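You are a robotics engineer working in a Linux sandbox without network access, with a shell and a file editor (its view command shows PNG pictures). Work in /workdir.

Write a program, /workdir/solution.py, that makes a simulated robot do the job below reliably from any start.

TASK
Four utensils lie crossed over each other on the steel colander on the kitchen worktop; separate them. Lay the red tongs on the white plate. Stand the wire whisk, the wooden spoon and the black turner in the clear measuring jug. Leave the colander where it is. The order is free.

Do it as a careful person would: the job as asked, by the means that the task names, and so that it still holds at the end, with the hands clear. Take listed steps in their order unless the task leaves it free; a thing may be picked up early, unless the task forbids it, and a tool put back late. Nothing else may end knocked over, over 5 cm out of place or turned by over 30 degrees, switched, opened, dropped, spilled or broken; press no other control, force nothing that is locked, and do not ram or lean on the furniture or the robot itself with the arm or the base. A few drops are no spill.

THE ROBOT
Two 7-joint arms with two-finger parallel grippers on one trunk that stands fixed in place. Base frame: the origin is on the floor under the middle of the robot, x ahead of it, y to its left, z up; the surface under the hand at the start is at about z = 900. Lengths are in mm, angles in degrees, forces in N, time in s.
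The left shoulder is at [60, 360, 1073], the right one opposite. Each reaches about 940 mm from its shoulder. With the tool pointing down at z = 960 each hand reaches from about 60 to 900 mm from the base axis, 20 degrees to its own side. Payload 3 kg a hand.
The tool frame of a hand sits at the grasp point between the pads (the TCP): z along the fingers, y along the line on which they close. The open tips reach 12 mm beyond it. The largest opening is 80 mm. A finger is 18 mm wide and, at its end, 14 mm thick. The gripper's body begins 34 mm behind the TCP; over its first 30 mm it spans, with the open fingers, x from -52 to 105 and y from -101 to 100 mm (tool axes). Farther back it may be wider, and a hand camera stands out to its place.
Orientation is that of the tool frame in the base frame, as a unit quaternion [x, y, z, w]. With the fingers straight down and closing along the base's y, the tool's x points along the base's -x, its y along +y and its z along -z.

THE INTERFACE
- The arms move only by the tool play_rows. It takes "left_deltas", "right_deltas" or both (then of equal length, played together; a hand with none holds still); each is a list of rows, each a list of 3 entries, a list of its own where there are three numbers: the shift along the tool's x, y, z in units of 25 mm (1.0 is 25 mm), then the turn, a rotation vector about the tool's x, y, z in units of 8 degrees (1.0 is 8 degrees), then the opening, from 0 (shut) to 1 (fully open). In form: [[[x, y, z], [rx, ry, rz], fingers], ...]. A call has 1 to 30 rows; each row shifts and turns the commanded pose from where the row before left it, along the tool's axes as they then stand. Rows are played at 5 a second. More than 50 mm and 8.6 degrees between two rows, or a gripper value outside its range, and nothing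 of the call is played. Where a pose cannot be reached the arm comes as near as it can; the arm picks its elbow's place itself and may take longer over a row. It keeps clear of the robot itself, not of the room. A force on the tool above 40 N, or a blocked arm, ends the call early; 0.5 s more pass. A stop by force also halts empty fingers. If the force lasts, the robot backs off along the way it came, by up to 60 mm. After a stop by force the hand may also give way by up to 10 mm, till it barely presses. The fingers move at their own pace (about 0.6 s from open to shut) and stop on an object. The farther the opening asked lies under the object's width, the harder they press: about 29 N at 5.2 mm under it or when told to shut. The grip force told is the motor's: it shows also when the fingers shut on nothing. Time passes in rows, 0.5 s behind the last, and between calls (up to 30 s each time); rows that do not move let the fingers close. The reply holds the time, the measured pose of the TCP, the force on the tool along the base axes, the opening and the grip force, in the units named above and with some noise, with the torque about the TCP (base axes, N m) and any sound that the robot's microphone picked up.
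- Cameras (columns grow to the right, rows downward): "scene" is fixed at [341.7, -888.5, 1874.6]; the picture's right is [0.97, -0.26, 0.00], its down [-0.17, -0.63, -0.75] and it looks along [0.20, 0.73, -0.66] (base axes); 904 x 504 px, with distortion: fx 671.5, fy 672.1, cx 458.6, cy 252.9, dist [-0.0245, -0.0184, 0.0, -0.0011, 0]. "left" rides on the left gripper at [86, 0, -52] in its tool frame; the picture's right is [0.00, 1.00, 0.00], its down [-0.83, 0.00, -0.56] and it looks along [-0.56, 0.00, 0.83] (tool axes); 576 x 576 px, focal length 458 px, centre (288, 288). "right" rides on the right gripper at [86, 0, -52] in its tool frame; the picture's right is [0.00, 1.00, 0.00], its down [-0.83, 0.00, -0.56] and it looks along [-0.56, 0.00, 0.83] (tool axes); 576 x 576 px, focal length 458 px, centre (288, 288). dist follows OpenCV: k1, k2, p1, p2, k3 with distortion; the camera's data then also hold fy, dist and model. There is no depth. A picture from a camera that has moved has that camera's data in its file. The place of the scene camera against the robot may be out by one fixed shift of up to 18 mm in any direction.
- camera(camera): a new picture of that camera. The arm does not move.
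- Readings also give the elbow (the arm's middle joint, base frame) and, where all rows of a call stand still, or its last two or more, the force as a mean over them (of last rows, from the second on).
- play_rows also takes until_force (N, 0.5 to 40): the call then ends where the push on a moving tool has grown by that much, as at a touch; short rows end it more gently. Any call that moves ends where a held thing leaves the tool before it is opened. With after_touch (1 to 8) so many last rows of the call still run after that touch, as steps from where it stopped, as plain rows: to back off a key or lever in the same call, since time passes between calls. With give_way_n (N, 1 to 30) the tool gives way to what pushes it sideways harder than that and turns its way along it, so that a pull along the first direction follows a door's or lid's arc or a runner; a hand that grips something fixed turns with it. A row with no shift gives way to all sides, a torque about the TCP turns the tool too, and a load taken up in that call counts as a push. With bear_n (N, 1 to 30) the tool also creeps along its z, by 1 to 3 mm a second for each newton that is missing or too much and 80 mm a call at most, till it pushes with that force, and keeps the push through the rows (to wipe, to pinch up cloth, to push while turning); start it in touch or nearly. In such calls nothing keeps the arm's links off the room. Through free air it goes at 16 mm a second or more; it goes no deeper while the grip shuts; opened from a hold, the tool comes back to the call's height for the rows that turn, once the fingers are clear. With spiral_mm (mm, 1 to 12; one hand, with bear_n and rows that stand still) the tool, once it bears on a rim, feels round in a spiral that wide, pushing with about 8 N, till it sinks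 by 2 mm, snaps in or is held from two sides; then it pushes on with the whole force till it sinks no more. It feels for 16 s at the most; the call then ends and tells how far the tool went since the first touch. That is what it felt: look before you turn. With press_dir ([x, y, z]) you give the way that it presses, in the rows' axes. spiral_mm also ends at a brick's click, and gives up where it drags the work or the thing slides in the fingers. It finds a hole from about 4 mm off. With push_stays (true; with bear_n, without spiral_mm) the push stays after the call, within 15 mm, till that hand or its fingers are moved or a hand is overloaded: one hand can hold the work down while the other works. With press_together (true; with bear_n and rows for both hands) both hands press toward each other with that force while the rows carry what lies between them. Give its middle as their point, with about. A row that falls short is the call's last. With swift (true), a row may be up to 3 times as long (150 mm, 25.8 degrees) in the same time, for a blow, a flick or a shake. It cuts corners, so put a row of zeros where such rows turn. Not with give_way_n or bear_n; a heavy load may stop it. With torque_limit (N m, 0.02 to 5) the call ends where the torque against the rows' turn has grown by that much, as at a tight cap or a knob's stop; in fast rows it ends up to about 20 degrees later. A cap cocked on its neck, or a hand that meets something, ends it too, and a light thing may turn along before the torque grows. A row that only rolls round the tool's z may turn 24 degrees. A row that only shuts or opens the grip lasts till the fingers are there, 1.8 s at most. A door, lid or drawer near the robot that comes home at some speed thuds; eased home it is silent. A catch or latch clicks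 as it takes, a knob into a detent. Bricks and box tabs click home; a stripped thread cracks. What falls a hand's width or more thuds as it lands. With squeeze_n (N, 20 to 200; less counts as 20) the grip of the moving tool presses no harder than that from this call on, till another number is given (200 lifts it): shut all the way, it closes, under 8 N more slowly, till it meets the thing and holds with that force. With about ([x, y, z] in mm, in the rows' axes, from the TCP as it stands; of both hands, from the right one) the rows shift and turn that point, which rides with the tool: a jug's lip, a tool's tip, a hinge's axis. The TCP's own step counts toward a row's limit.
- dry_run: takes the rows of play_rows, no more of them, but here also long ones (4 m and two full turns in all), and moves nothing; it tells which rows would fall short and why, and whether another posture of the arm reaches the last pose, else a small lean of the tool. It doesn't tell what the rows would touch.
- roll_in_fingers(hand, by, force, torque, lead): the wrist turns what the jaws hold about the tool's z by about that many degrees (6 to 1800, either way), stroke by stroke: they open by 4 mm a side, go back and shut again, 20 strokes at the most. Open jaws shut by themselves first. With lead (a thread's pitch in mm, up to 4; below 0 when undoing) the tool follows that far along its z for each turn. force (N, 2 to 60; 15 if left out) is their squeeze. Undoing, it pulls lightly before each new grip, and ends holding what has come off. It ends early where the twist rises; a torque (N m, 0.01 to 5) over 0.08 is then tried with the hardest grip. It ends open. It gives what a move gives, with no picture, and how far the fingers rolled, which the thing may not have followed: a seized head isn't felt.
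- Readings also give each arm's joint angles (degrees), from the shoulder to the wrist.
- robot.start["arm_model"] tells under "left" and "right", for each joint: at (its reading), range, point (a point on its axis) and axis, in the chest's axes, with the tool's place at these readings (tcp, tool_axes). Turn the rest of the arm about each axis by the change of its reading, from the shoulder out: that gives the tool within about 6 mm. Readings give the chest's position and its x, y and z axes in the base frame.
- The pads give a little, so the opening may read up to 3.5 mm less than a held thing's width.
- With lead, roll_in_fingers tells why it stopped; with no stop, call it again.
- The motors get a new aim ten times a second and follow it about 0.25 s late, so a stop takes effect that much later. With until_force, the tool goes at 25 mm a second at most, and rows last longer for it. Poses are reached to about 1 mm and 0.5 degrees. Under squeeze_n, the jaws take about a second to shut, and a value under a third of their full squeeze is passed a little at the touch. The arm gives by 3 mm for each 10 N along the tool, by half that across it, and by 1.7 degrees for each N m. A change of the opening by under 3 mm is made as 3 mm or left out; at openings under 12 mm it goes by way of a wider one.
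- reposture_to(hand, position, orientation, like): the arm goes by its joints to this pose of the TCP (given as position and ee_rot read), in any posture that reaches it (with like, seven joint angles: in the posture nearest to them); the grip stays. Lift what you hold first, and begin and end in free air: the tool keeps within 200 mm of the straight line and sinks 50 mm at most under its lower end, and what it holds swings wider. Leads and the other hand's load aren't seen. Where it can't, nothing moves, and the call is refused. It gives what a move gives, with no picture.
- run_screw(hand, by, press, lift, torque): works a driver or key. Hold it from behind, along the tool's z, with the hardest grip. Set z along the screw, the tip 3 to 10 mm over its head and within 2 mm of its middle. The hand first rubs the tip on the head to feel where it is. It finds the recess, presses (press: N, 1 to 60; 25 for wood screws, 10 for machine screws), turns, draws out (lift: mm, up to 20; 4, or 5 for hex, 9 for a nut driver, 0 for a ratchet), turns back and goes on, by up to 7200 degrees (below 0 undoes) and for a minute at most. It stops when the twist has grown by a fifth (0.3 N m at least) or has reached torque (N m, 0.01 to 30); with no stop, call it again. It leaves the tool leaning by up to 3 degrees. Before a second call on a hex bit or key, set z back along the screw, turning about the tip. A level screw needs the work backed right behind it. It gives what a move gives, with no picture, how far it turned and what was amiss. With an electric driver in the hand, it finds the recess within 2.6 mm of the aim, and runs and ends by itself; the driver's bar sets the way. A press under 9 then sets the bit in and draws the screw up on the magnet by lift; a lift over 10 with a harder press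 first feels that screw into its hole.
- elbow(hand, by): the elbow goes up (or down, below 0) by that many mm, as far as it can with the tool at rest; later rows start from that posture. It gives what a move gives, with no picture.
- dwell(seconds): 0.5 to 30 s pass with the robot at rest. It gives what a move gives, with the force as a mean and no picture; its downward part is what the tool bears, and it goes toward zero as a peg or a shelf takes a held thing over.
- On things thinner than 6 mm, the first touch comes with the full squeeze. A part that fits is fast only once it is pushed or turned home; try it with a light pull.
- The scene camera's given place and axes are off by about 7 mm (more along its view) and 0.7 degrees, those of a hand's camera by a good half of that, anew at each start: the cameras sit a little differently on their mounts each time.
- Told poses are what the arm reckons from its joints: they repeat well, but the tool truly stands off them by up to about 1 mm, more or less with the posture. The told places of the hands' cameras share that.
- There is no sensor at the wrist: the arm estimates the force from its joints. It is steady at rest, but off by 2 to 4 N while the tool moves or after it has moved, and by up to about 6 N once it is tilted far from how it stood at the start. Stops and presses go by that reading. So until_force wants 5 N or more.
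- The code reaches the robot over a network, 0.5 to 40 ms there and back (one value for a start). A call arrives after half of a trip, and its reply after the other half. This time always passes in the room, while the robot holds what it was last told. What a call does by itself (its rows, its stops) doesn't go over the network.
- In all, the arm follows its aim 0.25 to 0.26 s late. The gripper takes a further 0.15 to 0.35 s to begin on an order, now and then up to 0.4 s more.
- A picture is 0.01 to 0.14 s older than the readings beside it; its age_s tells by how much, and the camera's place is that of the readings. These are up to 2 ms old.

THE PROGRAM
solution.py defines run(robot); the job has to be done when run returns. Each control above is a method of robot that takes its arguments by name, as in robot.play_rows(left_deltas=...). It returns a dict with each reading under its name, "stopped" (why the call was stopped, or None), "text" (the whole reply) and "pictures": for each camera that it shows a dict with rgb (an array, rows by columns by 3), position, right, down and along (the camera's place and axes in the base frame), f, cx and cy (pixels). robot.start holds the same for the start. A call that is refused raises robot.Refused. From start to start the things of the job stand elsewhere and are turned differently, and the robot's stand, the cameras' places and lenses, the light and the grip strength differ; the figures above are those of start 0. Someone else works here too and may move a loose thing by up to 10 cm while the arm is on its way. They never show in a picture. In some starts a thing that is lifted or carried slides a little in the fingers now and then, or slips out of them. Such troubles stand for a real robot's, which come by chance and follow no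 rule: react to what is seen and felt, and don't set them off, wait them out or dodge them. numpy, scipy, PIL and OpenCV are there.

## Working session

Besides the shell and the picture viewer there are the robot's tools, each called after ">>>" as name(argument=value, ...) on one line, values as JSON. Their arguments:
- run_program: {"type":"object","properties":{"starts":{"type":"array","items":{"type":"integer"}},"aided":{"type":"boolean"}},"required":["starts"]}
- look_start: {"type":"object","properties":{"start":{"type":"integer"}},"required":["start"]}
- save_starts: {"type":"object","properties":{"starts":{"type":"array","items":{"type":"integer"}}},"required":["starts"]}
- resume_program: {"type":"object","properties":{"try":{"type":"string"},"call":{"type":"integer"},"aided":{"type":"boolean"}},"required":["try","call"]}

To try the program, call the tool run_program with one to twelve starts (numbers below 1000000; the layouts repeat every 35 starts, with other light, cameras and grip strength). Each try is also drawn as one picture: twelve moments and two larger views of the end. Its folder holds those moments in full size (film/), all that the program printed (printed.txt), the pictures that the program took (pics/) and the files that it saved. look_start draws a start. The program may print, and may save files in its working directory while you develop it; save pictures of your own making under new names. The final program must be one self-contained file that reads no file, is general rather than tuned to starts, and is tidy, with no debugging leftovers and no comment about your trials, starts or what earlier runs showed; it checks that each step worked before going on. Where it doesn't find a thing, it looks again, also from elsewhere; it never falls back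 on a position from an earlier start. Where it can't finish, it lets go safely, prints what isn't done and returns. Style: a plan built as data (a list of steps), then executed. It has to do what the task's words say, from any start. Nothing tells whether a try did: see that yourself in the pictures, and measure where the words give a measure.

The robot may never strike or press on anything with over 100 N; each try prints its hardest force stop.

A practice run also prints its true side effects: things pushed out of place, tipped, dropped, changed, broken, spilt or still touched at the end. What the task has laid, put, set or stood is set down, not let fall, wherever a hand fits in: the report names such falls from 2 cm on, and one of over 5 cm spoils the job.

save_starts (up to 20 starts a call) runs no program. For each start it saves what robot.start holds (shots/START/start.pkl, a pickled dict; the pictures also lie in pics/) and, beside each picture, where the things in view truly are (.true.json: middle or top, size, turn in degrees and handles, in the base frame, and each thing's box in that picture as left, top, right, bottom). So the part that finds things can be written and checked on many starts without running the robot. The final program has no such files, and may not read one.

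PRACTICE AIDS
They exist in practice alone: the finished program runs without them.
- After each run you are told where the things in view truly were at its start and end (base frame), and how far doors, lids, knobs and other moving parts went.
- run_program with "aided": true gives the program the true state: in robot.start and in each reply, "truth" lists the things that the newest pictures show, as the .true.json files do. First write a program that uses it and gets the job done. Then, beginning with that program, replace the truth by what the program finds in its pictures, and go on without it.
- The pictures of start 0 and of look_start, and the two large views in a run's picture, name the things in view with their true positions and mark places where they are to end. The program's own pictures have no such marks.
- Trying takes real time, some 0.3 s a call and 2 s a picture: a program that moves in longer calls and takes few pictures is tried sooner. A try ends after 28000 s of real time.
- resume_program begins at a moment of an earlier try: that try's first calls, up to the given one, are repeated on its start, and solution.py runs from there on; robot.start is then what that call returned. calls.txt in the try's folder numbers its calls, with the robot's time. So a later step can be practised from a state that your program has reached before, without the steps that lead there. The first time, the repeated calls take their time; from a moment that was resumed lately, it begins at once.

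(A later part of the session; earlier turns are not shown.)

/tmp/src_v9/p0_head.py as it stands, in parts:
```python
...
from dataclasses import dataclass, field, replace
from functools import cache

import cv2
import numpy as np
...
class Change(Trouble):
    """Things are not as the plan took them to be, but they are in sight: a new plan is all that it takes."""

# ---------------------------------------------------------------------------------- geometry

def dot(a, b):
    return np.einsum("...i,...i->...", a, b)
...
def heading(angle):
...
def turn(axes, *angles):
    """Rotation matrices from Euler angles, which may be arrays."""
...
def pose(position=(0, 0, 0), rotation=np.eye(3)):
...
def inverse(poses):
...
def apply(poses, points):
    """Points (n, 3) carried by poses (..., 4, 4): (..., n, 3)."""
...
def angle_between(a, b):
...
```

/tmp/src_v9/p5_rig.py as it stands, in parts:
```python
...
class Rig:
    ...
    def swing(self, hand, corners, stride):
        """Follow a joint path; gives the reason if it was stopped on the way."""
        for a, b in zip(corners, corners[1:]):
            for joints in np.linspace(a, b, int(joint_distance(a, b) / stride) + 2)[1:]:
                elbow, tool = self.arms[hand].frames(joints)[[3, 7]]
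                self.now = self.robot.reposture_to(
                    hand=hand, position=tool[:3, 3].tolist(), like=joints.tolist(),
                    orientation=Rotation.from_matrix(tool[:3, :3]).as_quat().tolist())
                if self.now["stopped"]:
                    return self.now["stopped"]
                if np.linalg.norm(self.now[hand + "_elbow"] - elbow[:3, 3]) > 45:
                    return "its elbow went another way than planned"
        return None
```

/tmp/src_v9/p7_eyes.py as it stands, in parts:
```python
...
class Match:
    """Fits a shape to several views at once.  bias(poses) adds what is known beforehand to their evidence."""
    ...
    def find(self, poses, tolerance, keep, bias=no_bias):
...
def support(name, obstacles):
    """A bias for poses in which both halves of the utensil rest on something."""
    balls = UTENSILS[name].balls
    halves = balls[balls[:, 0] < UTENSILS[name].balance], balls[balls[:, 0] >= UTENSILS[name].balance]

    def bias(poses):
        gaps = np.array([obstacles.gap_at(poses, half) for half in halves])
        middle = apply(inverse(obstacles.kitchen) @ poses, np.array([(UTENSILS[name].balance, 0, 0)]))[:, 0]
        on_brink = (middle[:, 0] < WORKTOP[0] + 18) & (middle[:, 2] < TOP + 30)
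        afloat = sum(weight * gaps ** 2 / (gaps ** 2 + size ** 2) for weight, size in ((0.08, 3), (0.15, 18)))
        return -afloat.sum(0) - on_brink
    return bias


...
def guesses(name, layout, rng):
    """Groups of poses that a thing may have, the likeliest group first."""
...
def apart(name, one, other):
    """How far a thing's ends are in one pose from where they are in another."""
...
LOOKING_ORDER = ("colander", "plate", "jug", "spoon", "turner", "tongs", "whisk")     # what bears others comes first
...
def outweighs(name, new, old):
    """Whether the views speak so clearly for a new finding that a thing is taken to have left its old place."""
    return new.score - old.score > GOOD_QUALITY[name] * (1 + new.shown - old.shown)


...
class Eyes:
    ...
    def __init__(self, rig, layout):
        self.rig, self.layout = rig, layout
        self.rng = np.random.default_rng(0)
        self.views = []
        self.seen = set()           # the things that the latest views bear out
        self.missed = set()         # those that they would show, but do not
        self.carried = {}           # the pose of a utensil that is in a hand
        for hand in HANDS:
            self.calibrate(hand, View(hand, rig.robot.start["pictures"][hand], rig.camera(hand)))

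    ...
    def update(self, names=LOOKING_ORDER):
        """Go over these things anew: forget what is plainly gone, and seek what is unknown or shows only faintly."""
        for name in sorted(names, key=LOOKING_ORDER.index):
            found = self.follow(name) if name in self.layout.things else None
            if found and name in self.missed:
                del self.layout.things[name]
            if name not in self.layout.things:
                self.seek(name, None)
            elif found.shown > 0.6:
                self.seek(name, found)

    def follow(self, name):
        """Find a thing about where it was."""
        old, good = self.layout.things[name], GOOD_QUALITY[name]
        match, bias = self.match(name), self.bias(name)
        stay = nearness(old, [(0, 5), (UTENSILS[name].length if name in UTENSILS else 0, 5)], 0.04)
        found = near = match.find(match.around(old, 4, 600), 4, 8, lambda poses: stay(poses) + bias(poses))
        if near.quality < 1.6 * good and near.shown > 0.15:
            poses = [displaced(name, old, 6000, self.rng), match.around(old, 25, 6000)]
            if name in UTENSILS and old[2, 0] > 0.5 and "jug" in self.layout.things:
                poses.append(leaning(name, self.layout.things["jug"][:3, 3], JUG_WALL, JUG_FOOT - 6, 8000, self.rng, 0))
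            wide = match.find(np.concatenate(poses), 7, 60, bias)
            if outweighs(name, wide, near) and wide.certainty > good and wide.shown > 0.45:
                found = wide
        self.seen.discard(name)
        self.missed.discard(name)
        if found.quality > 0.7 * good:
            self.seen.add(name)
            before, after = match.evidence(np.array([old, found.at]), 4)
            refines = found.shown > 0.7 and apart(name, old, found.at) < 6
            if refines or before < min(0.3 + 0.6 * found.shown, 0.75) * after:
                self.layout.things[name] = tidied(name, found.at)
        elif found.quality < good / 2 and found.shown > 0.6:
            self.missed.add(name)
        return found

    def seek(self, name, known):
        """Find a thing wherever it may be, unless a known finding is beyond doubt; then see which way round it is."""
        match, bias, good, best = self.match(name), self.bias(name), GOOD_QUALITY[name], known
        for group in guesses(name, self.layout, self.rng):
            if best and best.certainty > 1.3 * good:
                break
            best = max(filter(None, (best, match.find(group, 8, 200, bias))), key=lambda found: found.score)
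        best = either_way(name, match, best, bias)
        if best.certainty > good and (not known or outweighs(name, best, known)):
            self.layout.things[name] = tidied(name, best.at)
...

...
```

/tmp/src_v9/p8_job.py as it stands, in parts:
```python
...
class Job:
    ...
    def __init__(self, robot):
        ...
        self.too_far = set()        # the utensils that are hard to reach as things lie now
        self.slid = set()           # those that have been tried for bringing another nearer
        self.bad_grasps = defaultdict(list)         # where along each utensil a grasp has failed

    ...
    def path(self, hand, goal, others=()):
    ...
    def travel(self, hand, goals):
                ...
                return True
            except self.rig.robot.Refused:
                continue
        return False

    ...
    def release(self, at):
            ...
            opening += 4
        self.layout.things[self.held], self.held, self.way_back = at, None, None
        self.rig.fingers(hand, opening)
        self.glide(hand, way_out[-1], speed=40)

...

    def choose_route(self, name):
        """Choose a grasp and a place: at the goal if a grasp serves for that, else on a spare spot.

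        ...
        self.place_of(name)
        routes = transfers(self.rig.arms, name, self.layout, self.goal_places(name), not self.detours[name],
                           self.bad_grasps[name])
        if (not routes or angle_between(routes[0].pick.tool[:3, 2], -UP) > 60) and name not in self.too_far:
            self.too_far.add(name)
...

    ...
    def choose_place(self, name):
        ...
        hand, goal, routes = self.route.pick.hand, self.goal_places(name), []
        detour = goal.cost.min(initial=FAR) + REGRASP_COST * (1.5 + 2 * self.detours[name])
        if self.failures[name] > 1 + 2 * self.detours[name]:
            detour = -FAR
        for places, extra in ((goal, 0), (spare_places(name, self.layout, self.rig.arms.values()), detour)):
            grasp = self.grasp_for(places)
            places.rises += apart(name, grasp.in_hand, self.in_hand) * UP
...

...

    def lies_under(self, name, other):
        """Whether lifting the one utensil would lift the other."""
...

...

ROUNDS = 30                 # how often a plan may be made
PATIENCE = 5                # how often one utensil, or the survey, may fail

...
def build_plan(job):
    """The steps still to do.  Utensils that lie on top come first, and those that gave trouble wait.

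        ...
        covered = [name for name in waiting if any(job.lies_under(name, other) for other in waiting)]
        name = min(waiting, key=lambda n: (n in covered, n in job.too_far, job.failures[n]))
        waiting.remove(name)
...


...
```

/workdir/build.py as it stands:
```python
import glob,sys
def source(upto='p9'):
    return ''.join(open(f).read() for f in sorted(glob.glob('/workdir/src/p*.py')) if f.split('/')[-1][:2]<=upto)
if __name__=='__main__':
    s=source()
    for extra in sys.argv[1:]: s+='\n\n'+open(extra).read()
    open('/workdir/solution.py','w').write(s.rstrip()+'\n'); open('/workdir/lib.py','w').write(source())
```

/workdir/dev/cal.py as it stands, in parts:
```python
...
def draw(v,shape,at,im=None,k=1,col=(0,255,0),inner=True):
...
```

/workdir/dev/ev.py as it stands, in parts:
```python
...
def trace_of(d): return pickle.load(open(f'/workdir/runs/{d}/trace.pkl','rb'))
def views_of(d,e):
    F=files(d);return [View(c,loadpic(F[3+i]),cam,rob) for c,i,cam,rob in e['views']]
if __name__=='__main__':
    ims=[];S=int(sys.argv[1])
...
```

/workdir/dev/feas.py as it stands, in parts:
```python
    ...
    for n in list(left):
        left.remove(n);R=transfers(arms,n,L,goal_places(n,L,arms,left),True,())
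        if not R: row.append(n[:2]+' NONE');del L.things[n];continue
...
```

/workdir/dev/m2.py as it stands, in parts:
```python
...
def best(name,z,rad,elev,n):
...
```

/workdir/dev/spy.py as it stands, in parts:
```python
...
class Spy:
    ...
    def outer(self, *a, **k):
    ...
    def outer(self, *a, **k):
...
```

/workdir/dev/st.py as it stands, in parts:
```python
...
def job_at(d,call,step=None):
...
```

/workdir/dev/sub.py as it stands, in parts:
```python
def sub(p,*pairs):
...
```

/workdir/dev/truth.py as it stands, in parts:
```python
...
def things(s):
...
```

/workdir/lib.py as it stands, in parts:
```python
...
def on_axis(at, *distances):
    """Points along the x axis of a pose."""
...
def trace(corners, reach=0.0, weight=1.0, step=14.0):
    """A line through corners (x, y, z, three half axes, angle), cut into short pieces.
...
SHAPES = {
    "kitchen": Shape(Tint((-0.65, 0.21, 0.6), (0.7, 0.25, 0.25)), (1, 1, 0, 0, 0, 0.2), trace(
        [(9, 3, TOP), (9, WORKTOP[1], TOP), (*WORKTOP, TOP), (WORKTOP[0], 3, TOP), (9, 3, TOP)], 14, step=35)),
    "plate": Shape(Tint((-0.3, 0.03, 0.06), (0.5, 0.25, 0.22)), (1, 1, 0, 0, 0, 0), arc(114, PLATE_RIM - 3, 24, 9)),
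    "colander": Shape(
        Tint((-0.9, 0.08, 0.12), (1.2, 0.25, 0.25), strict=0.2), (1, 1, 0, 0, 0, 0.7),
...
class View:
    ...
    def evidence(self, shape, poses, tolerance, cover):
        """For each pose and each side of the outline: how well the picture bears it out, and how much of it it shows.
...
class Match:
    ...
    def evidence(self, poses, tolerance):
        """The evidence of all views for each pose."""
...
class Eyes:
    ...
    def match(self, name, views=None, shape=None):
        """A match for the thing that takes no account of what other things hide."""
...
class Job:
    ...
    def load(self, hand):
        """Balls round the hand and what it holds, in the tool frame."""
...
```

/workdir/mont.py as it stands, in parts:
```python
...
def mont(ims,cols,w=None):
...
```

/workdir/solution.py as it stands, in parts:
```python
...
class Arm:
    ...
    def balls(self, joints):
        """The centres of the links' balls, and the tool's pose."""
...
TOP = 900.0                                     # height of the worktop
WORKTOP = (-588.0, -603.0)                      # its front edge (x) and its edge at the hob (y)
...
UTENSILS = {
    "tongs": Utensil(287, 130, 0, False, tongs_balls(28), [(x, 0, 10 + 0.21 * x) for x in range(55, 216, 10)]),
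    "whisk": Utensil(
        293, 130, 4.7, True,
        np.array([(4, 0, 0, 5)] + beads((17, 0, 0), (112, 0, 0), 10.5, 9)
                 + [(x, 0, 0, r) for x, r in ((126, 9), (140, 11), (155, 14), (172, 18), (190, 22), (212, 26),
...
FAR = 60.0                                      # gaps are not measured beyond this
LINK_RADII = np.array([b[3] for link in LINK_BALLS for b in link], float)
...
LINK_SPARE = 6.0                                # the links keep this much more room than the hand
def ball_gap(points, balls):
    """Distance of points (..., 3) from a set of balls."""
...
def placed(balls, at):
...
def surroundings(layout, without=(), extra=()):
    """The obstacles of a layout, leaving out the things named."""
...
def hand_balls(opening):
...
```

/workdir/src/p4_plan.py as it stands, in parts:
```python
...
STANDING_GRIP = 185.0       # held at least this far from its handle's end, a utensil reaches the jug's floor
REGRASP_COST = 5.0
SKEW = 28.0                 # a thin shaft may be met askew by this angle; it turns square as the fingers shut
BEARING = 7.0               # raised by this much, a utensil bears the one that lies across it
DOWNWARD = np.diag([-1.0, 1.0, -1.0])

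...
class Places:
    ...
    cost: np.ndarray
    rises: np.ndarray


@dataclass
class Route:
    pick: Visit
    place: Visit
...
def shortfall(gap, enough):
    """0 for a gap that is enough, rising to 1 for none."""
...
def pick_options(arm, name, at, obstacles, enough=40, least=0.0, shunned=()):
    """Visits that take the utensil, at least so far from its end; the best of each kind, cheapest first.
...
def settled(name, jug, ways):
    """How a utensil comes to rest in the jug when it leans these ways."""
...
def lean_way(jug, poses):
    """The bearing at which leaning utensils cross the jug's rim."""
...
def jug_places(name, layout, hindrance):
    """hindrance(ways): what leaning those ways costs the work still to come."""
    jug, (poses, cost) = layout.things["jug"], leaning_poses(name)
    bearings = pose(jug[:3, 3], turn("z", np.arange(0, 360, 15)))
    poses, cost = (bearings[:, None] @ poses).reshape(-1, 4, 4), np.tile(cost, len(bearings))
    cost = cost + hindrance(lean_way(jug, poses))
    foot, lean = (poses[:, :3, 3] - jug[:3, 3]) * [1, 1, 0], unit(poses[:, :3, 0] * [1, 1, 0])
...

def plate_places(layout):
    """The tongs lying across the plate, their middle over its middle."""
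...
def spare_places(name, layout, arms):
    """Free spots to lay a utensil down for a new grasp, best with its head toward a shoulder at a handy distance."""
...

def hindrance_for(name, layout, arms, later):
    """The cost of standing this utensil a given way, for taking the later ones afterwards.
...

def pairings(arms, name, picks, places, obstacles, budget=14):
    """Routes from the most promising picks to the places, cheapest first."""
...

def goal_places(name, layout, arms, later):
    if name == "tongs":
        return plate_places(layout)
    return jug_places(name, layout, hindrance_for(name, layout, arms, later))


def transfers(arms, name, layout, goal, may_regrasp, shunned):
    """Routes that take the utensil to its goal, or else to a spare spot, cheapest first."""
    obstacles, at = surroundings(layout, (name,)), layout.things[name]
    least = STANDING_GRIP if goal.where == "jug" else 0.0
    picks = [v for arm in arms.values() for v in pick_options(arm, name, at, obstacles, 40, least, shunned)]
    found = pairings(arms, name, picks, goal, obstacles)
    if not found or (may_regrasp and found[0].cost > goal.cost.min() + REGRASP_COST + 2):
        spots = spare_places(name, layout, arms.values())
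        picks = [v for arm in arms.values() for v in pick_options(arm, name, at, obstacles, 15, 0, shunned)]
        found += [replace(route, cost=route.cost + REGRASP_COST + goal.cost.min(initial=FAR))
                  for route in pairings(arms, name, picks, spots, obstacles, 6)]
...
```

```bash
cd /workdir && python3 - <<'E'
import sys,re; sys.path.insert(0,'dev')
from sub import sub
sub('src/p0_head.py',('''

# ---------------------------------------------------------------------------------- geometry''','''

class Astray(Trouble):
    """An arm has come to another posture than was planned."""


# ---------------------------------------------------------------------------------- geometry'''))
sub('src/p5_rig.py',('''return "its elbow went another way than planned"''','''raise Astray(f"the {hand} elbow went another way than planned")'''))
s=open('src/p4_plan.py').read()
a=s.index('def hindrance_for(');b=s.index('def pairings(')
s=s[:a]+'''def later_costs(name, layout, arms, later):
    """For each later utensil in reach, the cost of taking it while this one leans each of the LEAN_WAYS in the jug.

    It may come to rest there steeper than foreseen.
    """
    standing = apply(settled(name, layout.things["jug"], LEAN_WAYS), UTENSILS[name].balls[:, :3])
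    radii = UTENSILS[name].balls @ (0.07, 0, 0, 1)
    options, obstacles = defaultdict(list), surroundings(layout, (name, *later))
    for other, arm in product(later, arms.values()):
        for least, extra in ((STANDING_GRIP, 0), (0, REGRASP_COST / 2)):
            for visit in pick_options(arm, other, layout.things[other], obstacles, 15, least):
                links, tools = arm.balls(np.array([visit.entry, visit.exit]))
                body = [np.column_stack([part, LINK_RADII + LINK_SPARE]) for part in links]
                body += [placed(hand_balls(50), tool) for tool in (*tools, visit.tool)]
                gap = (ball_gap(standing, np.concatenate(body)) - radii).min(1)
                options[other].append(visit.cost + extra + 8 * shortfall(np.maximum(gap, -10), 45))
    return {other: np.min(costs, 0) for other, costs in options.items()}


'''+s[b:]
open('src/p4_plan.py','w').write(s)
sub('src/p0_head.py',('from functools import cache\n','from functools import cache\nfrom itertools import product\n'))
sub('src/p4_plan.py',
('REGRASP_COST = 5.0\n','REGRASP_COST = 5.0\nPOOR_GRASP = 7.5            # a grasp that costs more is not one to count on\n'),
('DOWNWARD = np.diag','LEAN_WAYS = np.arange(0, 360, 15.0)\nDOWNWARD = np.diag'),
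('''    rises: np.ndarray


@dataclass
class Route''','''    rises: np.ndarray
    bars: tuple = ()        # the utensils that may well be out of reach once this one is there


@dataclass
class Route'''),
('"""hindrance(ways): what leaning those ways costs the work still to come."""','"""hindrance: what leaning each of the LEAN_WAYS costs the work still to come."""'),
('turn("z", np.arange(0, 360, 15)))\n    poses, cost = (bearings','turn("z", LEAN_WAYS))\n    poses, cost = (bearings'),
('cost = cost + hindrance(lean_way(jug, poses))','cost = cost + np.interp(lean_way(jug, poses), LEAN_WAYS, hindrance, period=360)'),
('''def goal_places(name, layout, arms, later):
    if name == "tongs":
        return plate_places(layout)
    return jug_places(name, layout, hindrance_for(name, layout, arms, later))
''','''def goal_places(name, layout, arms, later):
    """The places at the utensil's goal.  In the jug it is to lean clear of the later work, give or take a little."""
    if name == "tongs":
        return plate_places(layout)
    outward = (layout.things["jug"][:3, 3] - (arms["left"].shoulder + arms["right"].shoulder) / 2) * [1, 1, 0]
    toward_robot = np.maximum(angle_between(heading(LEAN_WAYS), outward) - 60, 0)
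    hindrance = any(other != "tongs" for other in later) * (toward_robot / 60) ** 2
    costs = later_costs(name, layout, arms, later)
    for cost in costs.values():
        mean = np.mean([np.roll(cost, step) for step in range(-2, 3)], 0)
        hindrance += mean - mean.min()
    bars = tuple(other for other, cost in costs.items() if np.median(cost) > max(POOR_GRASP, cost.min() + 2))
    return replace(jug_places(name, layout, hindrance), bars=bars)
'''),
('''def transfers(arms, name, layout, goal, may_regrasp, shunned):
    """Routes that take the utensil to its goal, or else to a spare spot, cheapest first."""''','''def transfers(arms, name, layout, goal, detour, shunned):
    """Routes that take the utensil to its goal, or at the extra cost detour to a spare spot, cheapest first."""'''),
('if not found or (may_regrasp and found[0].cost > goal.cost.min() + REGRASP_COST + 2):','if not found or found[0].cost > detour + 2:'),
('cost=route.cost + REGRASP_COST + goal.cost.min(initial=FAR))','cost=route.cost + detour)'))
sub('src/p8_job.py',
('''        self.slid = set()  ''','''        self.bars = {}              # for a utensil that has to wait, those that it would bar from inside the jug
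        self.slid = set()  '''),
('except self.rig.robot.Refused:\n                continue','except (Astray, self.rig.robot.Refused):\n                continue'),
('''        self.layout.things[self.held], self.held, self.way_back = at, None, None
''','''        self.eyes.set_down.add(self.held)
        self.layout.things[self.held], self.held, self.way_back = at, None, None
'''),
('''    def choose_route(self, name):''','''    def detour_cost(self, name, goal):
        """The extra cost of laying the utensil on a spare spot; below nothing if it has to wait, or would not go in."""
        detours = self.detours[name]
        if (self.must_wait(name) and not detours) or (self.held and self.failures[name] > 1 + 2 * detours):
            return -FAR
        return goal.cost.min(initial=FAR) + REGRASP_COST * ((1.5 if self.held else 1) + 2 * detours)

    def choose_route(self, name):'''),
('''        routes = transfers(self.rig.arms, name, self.layout, self.goal_places(name), not self.detours[name],
                           self.bad_grasps[name])
''','''        goal = self.goal_places(name)
        if goal.bars and name not in self.bars:
            self.bars[name] = goal.bars
            raise Change(f"in the jug, the {name} would bar the way to the {goal.bars[0]}")
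        routes = transfers(self.rig.arms, name, self.layout, goal, self.detour_cost(name, goal), self.bad_grasps[name])
'''),
('''        detour = goal.cost.min(initial=FAR) + REGRASP_COST * (1.5 + 2 * self.detours[name])
        if self.failures[name] > 1 + 2 * self.detours[name]:
            detour = -FAR
        for places, extra in ((goal, 0), (spare_places(name, self.layout, self.rig.arms.values()), detour)):
''','''        spots = spare_places(name, self.layout, self.rig.arms.values())
        for places, extra in ((goal, 0), (spots, self.detour_cost(name, goal))):
'''),
('''    def lies_under(self''','''    def must_wait(self, name):
        return not all(map(self.is_done, self.bars.get(name, ())))

    def lies_under(self'''),
('ROUNDS = 30 ','ROUNDS = 40 '),('PATIENCE = 5 ','PATIENCE = 6 '),
('n in job.too_far, job.failures[n]))','n in job.too_far, job.must_wait(n), job.failures[n]))'),
('Utensils that lie on top come first, and those that gave trouble wait.','Utensils on top come first; those that gave trouble or would be in the way wait.'),
)
sub('src/p7_eyes.py',
('''        self.carried = {}           # the pose''','''        self.set_down = set()       # the utensils whose place is known from setting them down
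        self.carried = {}           # the pose'''),
('''        """Go over these things anew: forget what is plainly gone, and seek what is unknown or shows only faintly."""''',
 '''        """Go over these things anew: forget what is plainly gone, and seek what is unknown or shows only faintly.

        What is still seen where it was set down is not sought elsewhere.
        """'''),
('elif found.shown > 0.6:\n                self.seek','elif found.shown > 0.6 and name not in self.set_down & self.seen:\n                self.seek'),
('''            self.seen.add(name)
            self.missed.discard(name)

    def follow_all''','''            self.seen.add(name)
            self.missed.discard(name)
            self.set_down.discard(name)

    def follow_all'''),
('''    """A bias for poses in which both halves of the utensil rest on something."""''','''    """A bias for poses in which both halves of the utensil rest on something.

    The worktop's front edge and the hob's frame are easily taken for a handle, and count against a pose.
    """'''),
('''        middle = apply(inverse(obstacles.kitchen) @ poses, np.array([(UTENSILS[name].balance, 0, 0)]))[:, 0]
        on_brink = (middle[:, 0] < WORKTOP[0] + 18) & (middle[:, 2] < TOP + 30)
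''','''        x, y, z = apply(inverse(obstacles.kitchen) @ poses, np.outer((20, UTENSILS[name].balance), (1, 0, 0))).T
        on_line = (x[1] < WORKTOP[0] + 18) | (np.abs(y - WORKTOP[1] + 11) < 10).all(0)
'''),
('return -afloat.sum(0) - on_brink','return -afloat.sum(0) - (on_line & (z[1] < TOP + 30))'))
sub('dev/feas.py',("R=transfers(arms,n,L,goal_places(n,L,arms,left),True,())","G=goal_places(n,L,arms,left);R=transfers(arms,n,L,G,G.cost.min(initial=FAR)+REGRASP_COST,())\n        if G.bars: row.append(f'{n} BARS {G.bars}')"))
E
python3 build.py && awk 'length>120' solution.py; export OMP_NUM_THREADS=1 OPENBLAS_NUM_THREADS=1; python3 dev/feas.py 22 2 34 
cat > /tmp/h4.py <<'E'
import sys;sys.path.insert(0,'/workdir/dev')
from st import *
from ev import views_of,trace_of
d='025_start64';T=trace_of(d)['events']
for i,call in ((72,450),(76,482)):
    e=T[i];j=job_at(d,call,'choose_route');j.layout.things=dict(e['before']);j.layout.things.update({n:e['est'][n] for n in('spoon','turner') if n in e['est']});j.eyes.views=views_of(d,e)
    if i==76: del j.layout.things['whisk']
    _f=lib.Match.find;out=[]
    def f(self,*a,**k):
        r=_f(self,*a,**k);out.append((round(float(r.score),2),round(float(r.shown),1),round(float(r.quality),2)));return r
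    lib.Match.find=f;j.eyes.update(['whisk']);lib.Match.find=_f
    print(i,out,apart('whisk',j.layout.things['whisk'],e['truth']['whisk']))
E
python3 /tmp/h4.py
```

```text
22 | to l185p-30r0:0.7>pl0.8 | whisk BARS ('turner',) | wh r251p-30r0:2.5>ju2.2/29 | spoon BARS ('turner',) | sp r201p-30r10:1.0>ju8.9/24 | tu r203p-40r30s28:6.5>ju3.9/13 | 17s
2 | to r185p-30r0:0.8>pl0.5 | wh r241p-20r0:2.4>ju2.0/29 | sp r201p-20r10:0.8>ju5.5/24 | tu r201p-40r20s28:4.6>ju4.0/14 | 13s
34 | to r95p10r0:0.2>pl0.5 | wh r28p20r-30:1.7>sp4.2 | sp NONE | tu r201p0r-20:1.0>ju1.5/28 | 20s
72 [(0.47, 1.9, 0.24), (0.51, 1.8, 0.27), (0.71, 4.3, 0.15), (0.52, 1.8, 0.26), (0.33, 1.5, 0.13), (1.59, 4.2, 0.26), (1.18, 4.9, 0.24), (1.58, 4.2, 0.26), (1.41, 3.9, 0.34)] 460.9655794807564
76 [(0.55, 2.2, 0.24), (0.55, 1.1, 0.49), (0.52, 1.2, 0.48), (0.65, 2.3, 0.25), (0.53, 2.2, 0.19), (0.7, 1.6, 0.4), (0.56, 1.8, 0.31)] 418.2344444504895
```

```bash
cd /workdir && export OMP_NUM_THREADS=1 OPENBLAS_NUM_THREADS=1; cat >> /tmp/h4.py <<'E'
    print(apply(inverse(j.layout.kitchen),on_axis(j.layout.things['whisk'],20,130,283)).round().ravel())
    from cal import draw,mont
    ims=globals().setdefault('ims',[])
    for v in j.eyes.views:
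        if v.name!='scene': ims.append(draw(v,SHAPES['whisk'],j.layout.things['whisk'],None,380/576,(0,255,0),False)[:380,:380])
    m=j.eyes.match('whisk');print([(v.name,v.evidence(m.shape,j.layout.things['whisk'][None],1.0,c)[:,0].round(2).tolist()) for v,c in m.views])
cv2.imwrite('/workdir/v/ov.png',mont(ims,4))
E
python3 /tmp/h4.py
```

```text
72 [(0.47, 1.9, 0.24), (0.51, 1.8, 0.27), (0.71, 4.3, 0.15), (0.52, 1.8, 0.26), (0.33, 1.5, 0.13), (1.59, 4.2, 0.26), (1.18, 4.9, 0.24), (1.58, 4.2, 0.26), (1.41, 3.9, 0.34)] 460.9655794807564
[-233. -660.  911. -342. -654.  920. -495. -646.  933.]
[('left', [[0.1599999964237213, 0.25999999046325684], [0.5, 0.5]]), ('right', [[0.009999999776482582, 0.12999999523162842], [0.4000000059604645, 0.3799999952316284]]), ('scene', [[0.0, 0.0], [0.0, 0.0]]), ('left', [[0.18000000715255737, 0.25], [0.47999998927116394, 0.47999998927116394]]), ('left', [[0.12999999523162842, 0.20000000298023224], [0.36000001430511475, 0.3499999940395355]]), ('right', [[0.05000000074505806, 0.20999999344348907], [0.3700000047683716, 0.4399999976158142]]), ('right', [[0.0, 0.0], [0.0, 0.0]])]
76 [(0.55, 2.2, 0.24), (0.55, 1.1, 0.49), (0.52, 1.2, 0.48), (0.65, 2.3, 0.25), (0.53, 2.2, 0.19), (0.7, 1.6, 0.4), (0.56, 1.8, 0.31)] 418.2344444504895
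[-254. -674.  918. -360. -648.  933. -507. -611.  954.]
[('left', [[0.1899999976158142, 0.1599999964237213], [0.33000001311302185, 0.36000001430511475]]), ('right', [[0.07999999821186066, 0.1899999976158142], [0.1599999964237213, 0.36000001430511475]]), ('scene', [[0.0, -0.0], [0.0, 0.009999999776482582]]), ('left', [[0.0, 0.10000000149011612], [0.1899999976158142, 0.23000000417232513]]), ('right', [[0.0, 0.0], [0.0, 0.0]]), ('right', [[0.0, 0.0], [0.0, 0.0]])]
```

View /workdir/v/ov.png

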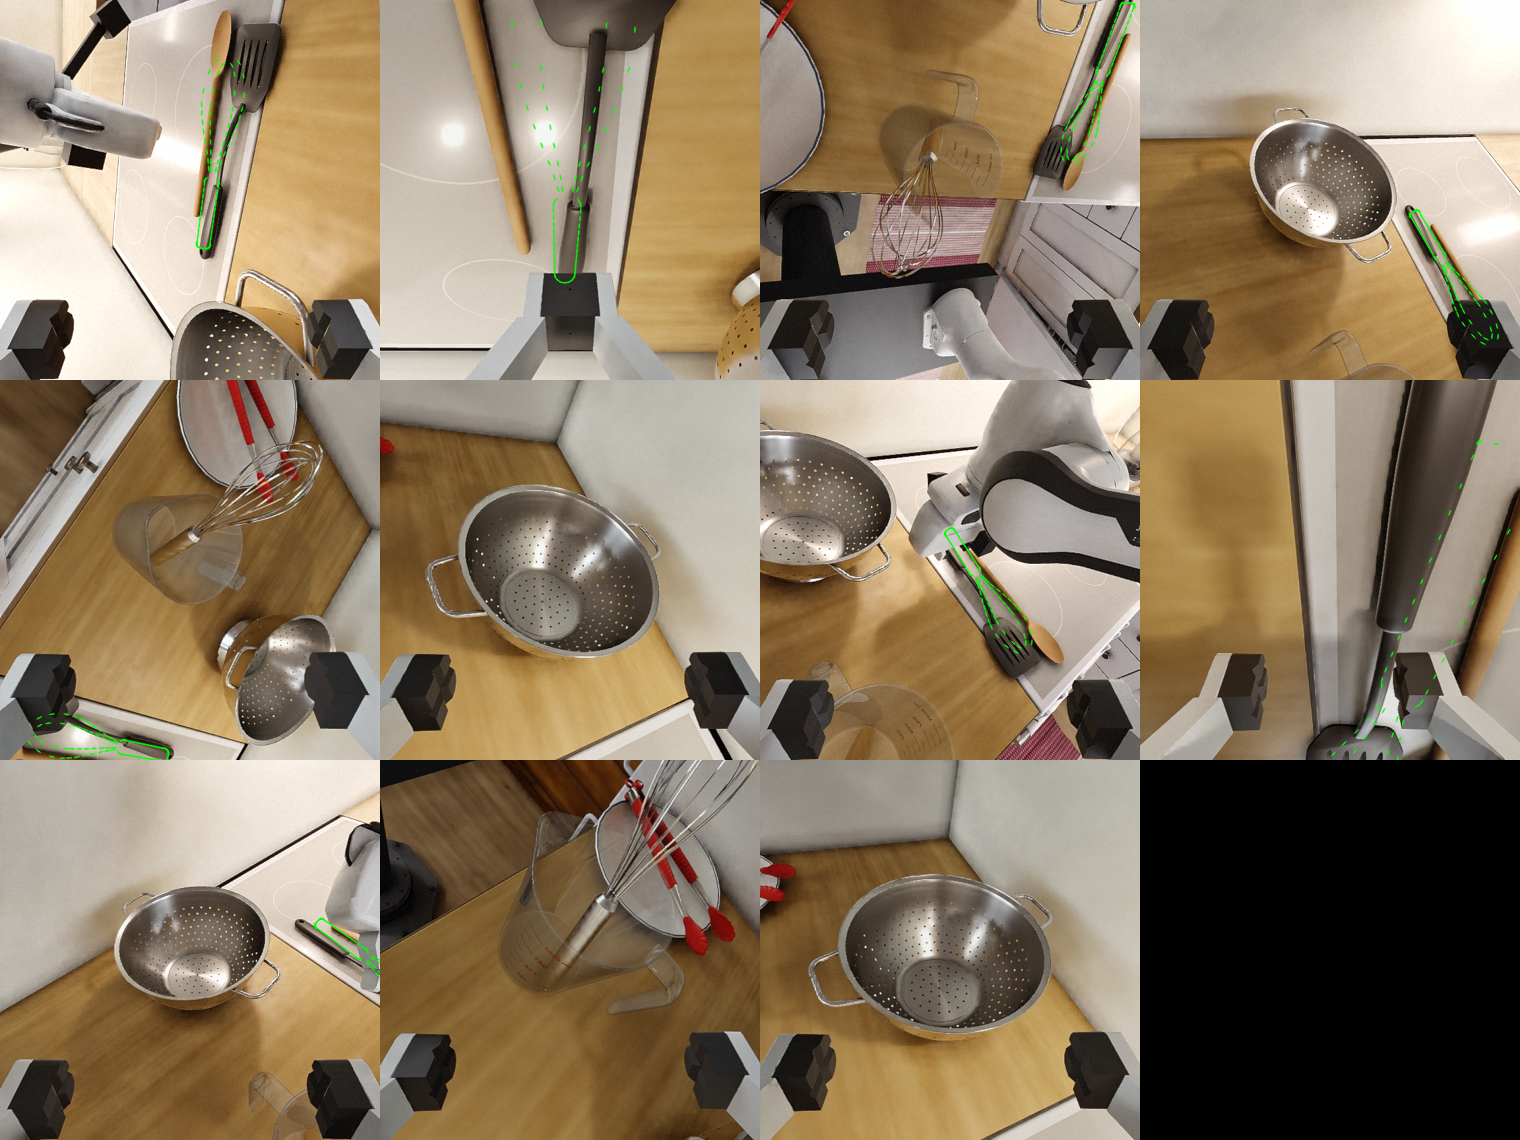

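```bash
cd /workdir && python3 - <<'E'
import sys,re; sys.path.insert(0,'dev')
from sub import sub
sub('src/p7_eyes.py',
("The worktop's front edge and the hob's frame are easily taken for a handle, and count against a pose.","A handle must not lie where the worktop's front edge, the hob's frame or another handle could pass for it."),
("on_line = (x[1] < WORKTOP[0] + 18) | (np.abs(y - WORKTOP[1] + 11) < 10).all(0)","mistaken = (x[1] < WORKTOP[0] + 18) | (np.abs(y - WORKTOP[1] + 11) < 10).all(0) | (gaps[0] < -11)"),
("(on_line & (z[1]","(mistaken & (z[1]"))
E
python3 build.py; export OMP_NUM_THREADS=1 OPENBLAS_NUM_THREADS=1; python3 /tmp/h4.py | grep -v "^\[('left"
```

```text
72 [(0.47, 1.9, 0.24), (0.51, 1.8, 0.27), (0.71, 4.3, 0.15), (0.52, 1.8, 0.26), (0.3, 1.1, 0.22), (1.59, 4.2, 0.26), (1.18, 4.9, 0.24), (1.58, 4.2, 0.26), (1.41, 3.9, 0.34)] 460.9655794807564
[-233. -660.  911. -342. -654.  920. -495. -646.  933.]
76 [(0.55, 2.2, 0.24), (0.55, 1.1, 0.49), (0.51, 1.2, 0.38), (0.66, 2.3, 0.24), (0.53, 2.2, 0.19), (0.7, 1.6, 0.4), (0.56, 1.8, 0.31)] 418.2344444504895
[-254. -674.  918. -360. -648.  933. -507. -611.  954.]
```

```bash
cd /workdir && export OMP_NUM_THREADS=1 OPENBLAS_NUM_THREADS=1; python3 dev/lg.py 025_start64 428 452 tu,sp | cut -c1-200; python3 - <<'E'
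import sys;sys.path.insert(0,'/workdir/dev')
from st import *
from ev import trace_of
e=trace_of('025_start64')['events'][72]
for k in('est','truth'):
  for n in('turner','spoon'): print(k,n,n in e[k] and apply(inverse(e['kitchen']),on_axis(e[k][n],20,130,300)).round().ravel())
E
```

```text
 #428 STOPPED stopped in row 6 (right hand): the held thing left the tool
 #428 t847 inhand turner [-111. 2. 139. -8. 10. 121.] w 0
 TROUBLE the turner slipped out of the fingers
 width 0 of 9.5
#428 t847 find_vessels
#431 t847 survey
    E72 upd sp e2,3 q75/3.2>63/3.0|tu e652,591 q-6/2.0>-18/1.0>27/0.6>33/0.7
    E73 adj sp e3,3 q|tu e652,594 q
#450 t874 choose_route whisk
 route r140p0r0:3.5 spare spot 1.5 cpu 4 [ 0. 0. 70.]
#450 t874 approach whisk
    E74 fol sp e3,3 q78/1.0|tu? e652,594 q-21/0.4>-4/0.4
est turner [-319.  -14.  913. -427.  -25.  933. -593.  -40.  963.]
est spoon [-279. -697.  907. -389. -697.  907. -559. -698.  907.]
truth turner [-229. -657.  908. -339. -646.  910. -508. -628.  914.]
truth spoon [-279. -697.  905. -389. -697.  907. -559. -698.  910.]
```

```bash
cd /workdir && export OMP_NUM_THREADS=1 OPENBLAS_NUM_THREADS=1; python3 - <<'E'
import sys,glob,pickle;sys.path.insert(0,'/workdir')
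from lib import *
def e(n,at,tr):
    L=UTENSILS[n].length;o={'tongs':6,'whisk':4}.get(n,0)
    return np.linalg.norm(on_axis(at,0,L)-on_axis(tr,o,L+o),axis=1).max()
rows=defaultdict(list)
for f in sorted(glob.glob('/workdir/runs/*/trace.pkl')):
    d=f.split('/')[3]
    if int(d[:3])<14: continue
    for i,E in enumerate(pickle.load(open(f,'rb'))['events']):
        if E['method']!='update': continue
        for n,F in E['found'].items():
            if n not in UTENSILS or n in E['before'] or n not in E['truth'] or len(F[0])<4: continue
            if n not in E['est']: rows[n].append((9,f'NONE@{d[:3]}:{d[9:]}:{i}'));continue
            k=min(F,key=lambda x:apart(n,x[0],E['est'][n]));er=e(n,E['est'][n],E['truth'][n])
            rows[n].append((k[2],f"{k[2]:.1f}q{k[3]*100:.0f}"+(f"BAD{er:.0f}@{d[:3]}:{d[9:]}:{i}" if er>45 else '')))
for n,r in rows.items():
    r.sort();print(n,len(r),*[t for s,t in r if s<1.7 or '@' in t])
E
```

```text
spoon 45
turner 47 0.6q27BAD652@025:64:72 NONE@020:72:1 NONE@022:72:1
tongs 42
whisk 60 4.4q32BAD173@016:74:31 NONE@016:74:10 NONE@016:74:11 NONE@016:74:12 NONE@016:74:13 NONE@016:74:14 NONE@016:74:15 NONE@016:74:26 NONE@016:74:28 NONE@016:74:29 NONE@016:74:30 NONE@022:92:64 NONE@022:92:67 NONE@022:92:70 NONE@022:92:73 NONE@022:92:76 NONE@022:92:79
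```

```bash
cd /workdir && python3 - <<'E'
import sys,re; sys.path.insert(0,'dev')
from sub import sub
sub('src/p7_eyes.py',
('''        for group in guesses(name, self.layout, self.rng):
            if best and best.certainty > 1.3 * good:''','''        glimpse = 1.2 if name in UTENSILS else 0        # seen so little, any long edge could pass for a utensil
        for group in guesses(name, self.layout, self.rng):
            if best and best.certainty > 1.3 * good and best.shown > glimpse:'''),
("if best.certainty > good and (not known","if best.certainty > good and best.shown > glimpse and (not known"))
E
python3 build.py; export OMP_NUM_THREADS=1 OPENBLAS_NUM_THREADS=1; cat > /tmp/h4.py <<'E'
import sys;sys.path.insert(0,'/workdir/dev')
from st import *
from ev import views_of,trace_of
d='025_start64';T=trace_of(d)['events']
for i,call,drop in ((72,450,()),(72,450,('whisk',)),(76,482,('whisk','turner')),(80,511,('whisk','turner')),(84,537,('whisk','turner'))):
    e=T[i];j=job_at(d,call,'choose_route');j.layout.things={k:v for k,v in e['before'].items() if k not in drop};j.eyes.views=views_of(d,e)
    for n in ('turner','whisk'):
        _f=lib.Match.find;out=[]
        def f(self,*a,**k):
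            r=_f(self,*a,**k);out.append((round(float(r.score),2),round(float(r.shown),1),round(float(r.quality),2)));return r
        lib.Match.find=f;j.eyes.update([n]);lib.Match.find=_f
        print(i,n,out,n in j.layout.things and round(apart(n,j.layout.things[n],e['truth'][n])))
E
python3 /tmp/h4.py; awk 'length>120' solution.py
```

```text
72 turner [(-0.08, 2.0, -0.08), (-0.17, 1.0, -0.2), (0.2, 0.6, 0.27), (1.78, 3.6, 0.45), (1.12, 3.7, 0.31)] 2
72 whisk [(0.47, 1.9, 0.24), (0.51, 1.8, 0.27), (0.71, 4.3, 0.15), (0.52, 1.8, 0.26), (0.3, 1.4, 0.11), (1.47, 4.2, 0.31), (1.18, 5.0, 0.2), (1.38, 4.1, 0.32), (1.11, 4.4, 0.26)] 443
72 turner [(-0.08, 2.0, -0.08), (-0.3, 1.4, -0.23), (0.24, 0.8, 0.2), (1.78, 3.6, 0.45), (1.12, 3.7, 0.31)] 2
72 whisk [(0.74, 4.3, 0.12), (0.52, 1.8, 0.26), (0.3, 1.4, 0.1), (1.37, 4.4, 0.31), (1.18, 5.0, 0.2), (1.34, 3.9, 0.33), (1.17, 4.2, 0.24)] 594
76 turner [(-0.04, 2.5, -0.06), (0.05, 0.9, 0.04), (0.18, 1.4, 0.06), (0.92, 1.7, 0.47), (0.44, 1.4, 0.36)] 2
76 whisk [(0.57, 2.8, 0.15), (0.55, 1.1, 0.47), (0.49, 1.2, 0.35), (0.66, 2.3, 0.27), (0.51, 1.8, 0.25), (0.7, 1.6, 0.4), (0.5, 2.2, 0.28)] 419
80 turner [(-0.03, 2.5, 0.02), (-0.0, 0.7, -0.04), (0.15, 1.4, 0.03), (0.98, 1.7, 0.57), (0.48, 1.6, 0.27)] 4
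80 whisk [(0.55, 2.5, 0.19), (0.59, 1.3, 0.46), (0.7, 1.5, 0.46), (0.27, 1.5, 0.23)] 269
84 turner [(-0.17, 1.5, -0.16), (-0.16, 0.9, -0.26), (0.13, 1.5, -0.01), (0.2, 0.4, 0.3), (0.0, 0.4, 0.0), (0.29, 0.4, 0.62), (0.18, 0.5, 0.23)] False
84 whisk [(0.63, 2.5, 0.21), (0.47, 2.4, 0.15), (0.58, 2.9, 0.03), (0.4, 1.6, 0.22), (0.52, 2.1, 0.2), (0.52, 1.9, 0.25), (0.42, 2.5, 0.05)] False
```

```bash
cd /workdir && python3 - <<'E'
import sys,re; sys.path.insert(0,'dev')
from sub import sub
sub('src/p7_eyes.py',
('''            best = max(filter(None, (best, match.find(group, 8, 200, bias))), key=lambda found: found.score)
''','''            found = match.find(group, 8, 200, bias)
            if not best or outweighs(name, found, best):
                best = found
'''),
('''    """Whether the views speak so clearly for a new finding that a thing is taken to have left its old place."""''',
 '''    """Whether the views speak so clearly for a new finding that it replaces an older or likelier one."""'''))
E
python3 build.py; export OMP_NUM_THREADS=1 OPENBLAS_NUM_THREADS=1; cat > dev/reseek.py <<'E'
# reseek.py: redo the seeks of utensils that were unknown in later surveys
import sys,glob;sys.path.insert(0,'/workdir/dev')
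from st import *
from ev import views_of,trace_of
def er(n,at,tr):
    L=UTENSILS[n].length;o={'tongs':6,'whisk':4}.get(n,0)
    return np.linalg.norm(on_axis(at,0,L)-on_axis(tr,o,L+o),axis=1).max()
def one(a):
    d,i,n=a;T=trace_of(d);e=T['events'][i];j=job_at(d,T['states'][1]['call'])
    j.layout.kitchen=e['kitchen'];j.layout.things={k:v for k,v in e['est'].items() if k!=n and (k in e['before'] or LOOKING_ORDER.index(k)<LOOKING_ORDER.index(n))};j.eyes.views=views_of(d,e)
    _f=lib.Match.find;out=[]
    def f(self,*a,**k):
        r=_f(self,*a,**k);out.append(f'{r.score:.2f}/{r.shown:.1f}');return r
    lib.Match.find=f;j.eyes.update([n]);lib.Match.find=_f
    return f"{d} {i} {n} was {round(er(n,e['est'][n],e['truth'][n])) if n in e['est'] else None} now {round(er(n,j.layout.things[n],e['truth'][n])) if n in j.layout.things else None} "+' '.join(out)
if __name__=='__main__':
    cv2.setNumThreads(1);A=[]
    for f in sorted(glob.glob('/workdir/runs/*/trace.pkl')):
        d=f.split('/')[3]
        if int(d[:3])<17 or d=='022_start92': continue
        for i,E in enumerate(trace_of(d)['events']):
            if E['method']=='update' and i>3: A+=[(d,i,n) for n in E['found'] if n in UTENSILS and n not in E['before'] and n in E['truth']]
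    A+=[('025_start64',i,'whisk') for i in (51,55,72,76,80)]+[('025_start1002',44,n) for n in('whisk','spoon')]*0
    from multiprocessing import Pool
    with Pool(2) as p:
        for r in p.imap(one,A): print(r,flush=True)
E
timeout 560 python3 dev/reseek.py 2>&1 | cut -c1-170
```

```text
022_start107 4 spoon was 4 now 7 2.74/5.8 2.13/5.7
022_start107 4 turner was 5 now 5 0.85/3.4 0.13/3.8
022_start107 4 tongs was 3 now 3 1.97/4.6 -0.22/3.8
022_start107 4 whisk was 18 now 18 1.87/3.8 0.87/4.5
025_start22 48 turner was 3 now 2 2.10/4.2 0.99/4.1
025_start64 51 spoon was 5 now 4 0.52/3.6 0.09/1.6 0.28/1.8 1.64/2.2 1.22/2.2
025_start64 55 turner was 2 now 2 2.79/4.5 0.88/4.0
025_start64 59 spoon was 3 now 3 0.63/3.7 0.05/1.2 0.24/1.9 1.89/2.5 1.19/2.3
025_start64 72 turner was 652 now 2 -0.09/2.0 -0.30/1.4 0.16/0.9 1.64/3.3 1.15/3.6
025_start64 108 whisk was 19 now 19 0.67/3.8 1.50/4.0 0.50/3.3 0.83/3.8 0.69/2.9 1.51/4.0 1.03/4.5
025_start64 51 whisk was 19 now 11 0.73/3.3 0.71/2.1 0.27/1.6 0.73/3.0 0.77/3.3 0.77/3.2 0.51/2.2
025_start64 55 whisk was 21 now 20 0.86/4.5 0.78/2.1 0.58/1.7 0.56/1.9 0.73/4.4 0.78/2.1 0.39/2.2
025_start64 72 whisk was 584 now 464 0.71/4.3 0.52/1.8 0.29/1.1 1.58/4.2 1.20/4.9 1.71/4.2 1.41/4.5
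025_start64 76 whisk was 584 now None 0.58/2.8 0.55/1.1 0.51/1.3 0.65/2.1 0.50/1.9 0.69/1.6 0.19/1.2
025_start64 80 whisk was 270 now 57 0.55/2.5 0.59/1.3 0.70/1.5 0.62/2.7 0.57/2.5 0.65/2.7 0.16/1.3
```

```bash
cd /workdir && cp -r src /tmp/src_v10 && python3 build.py dev/spy.py
```

```text
(no output)
```

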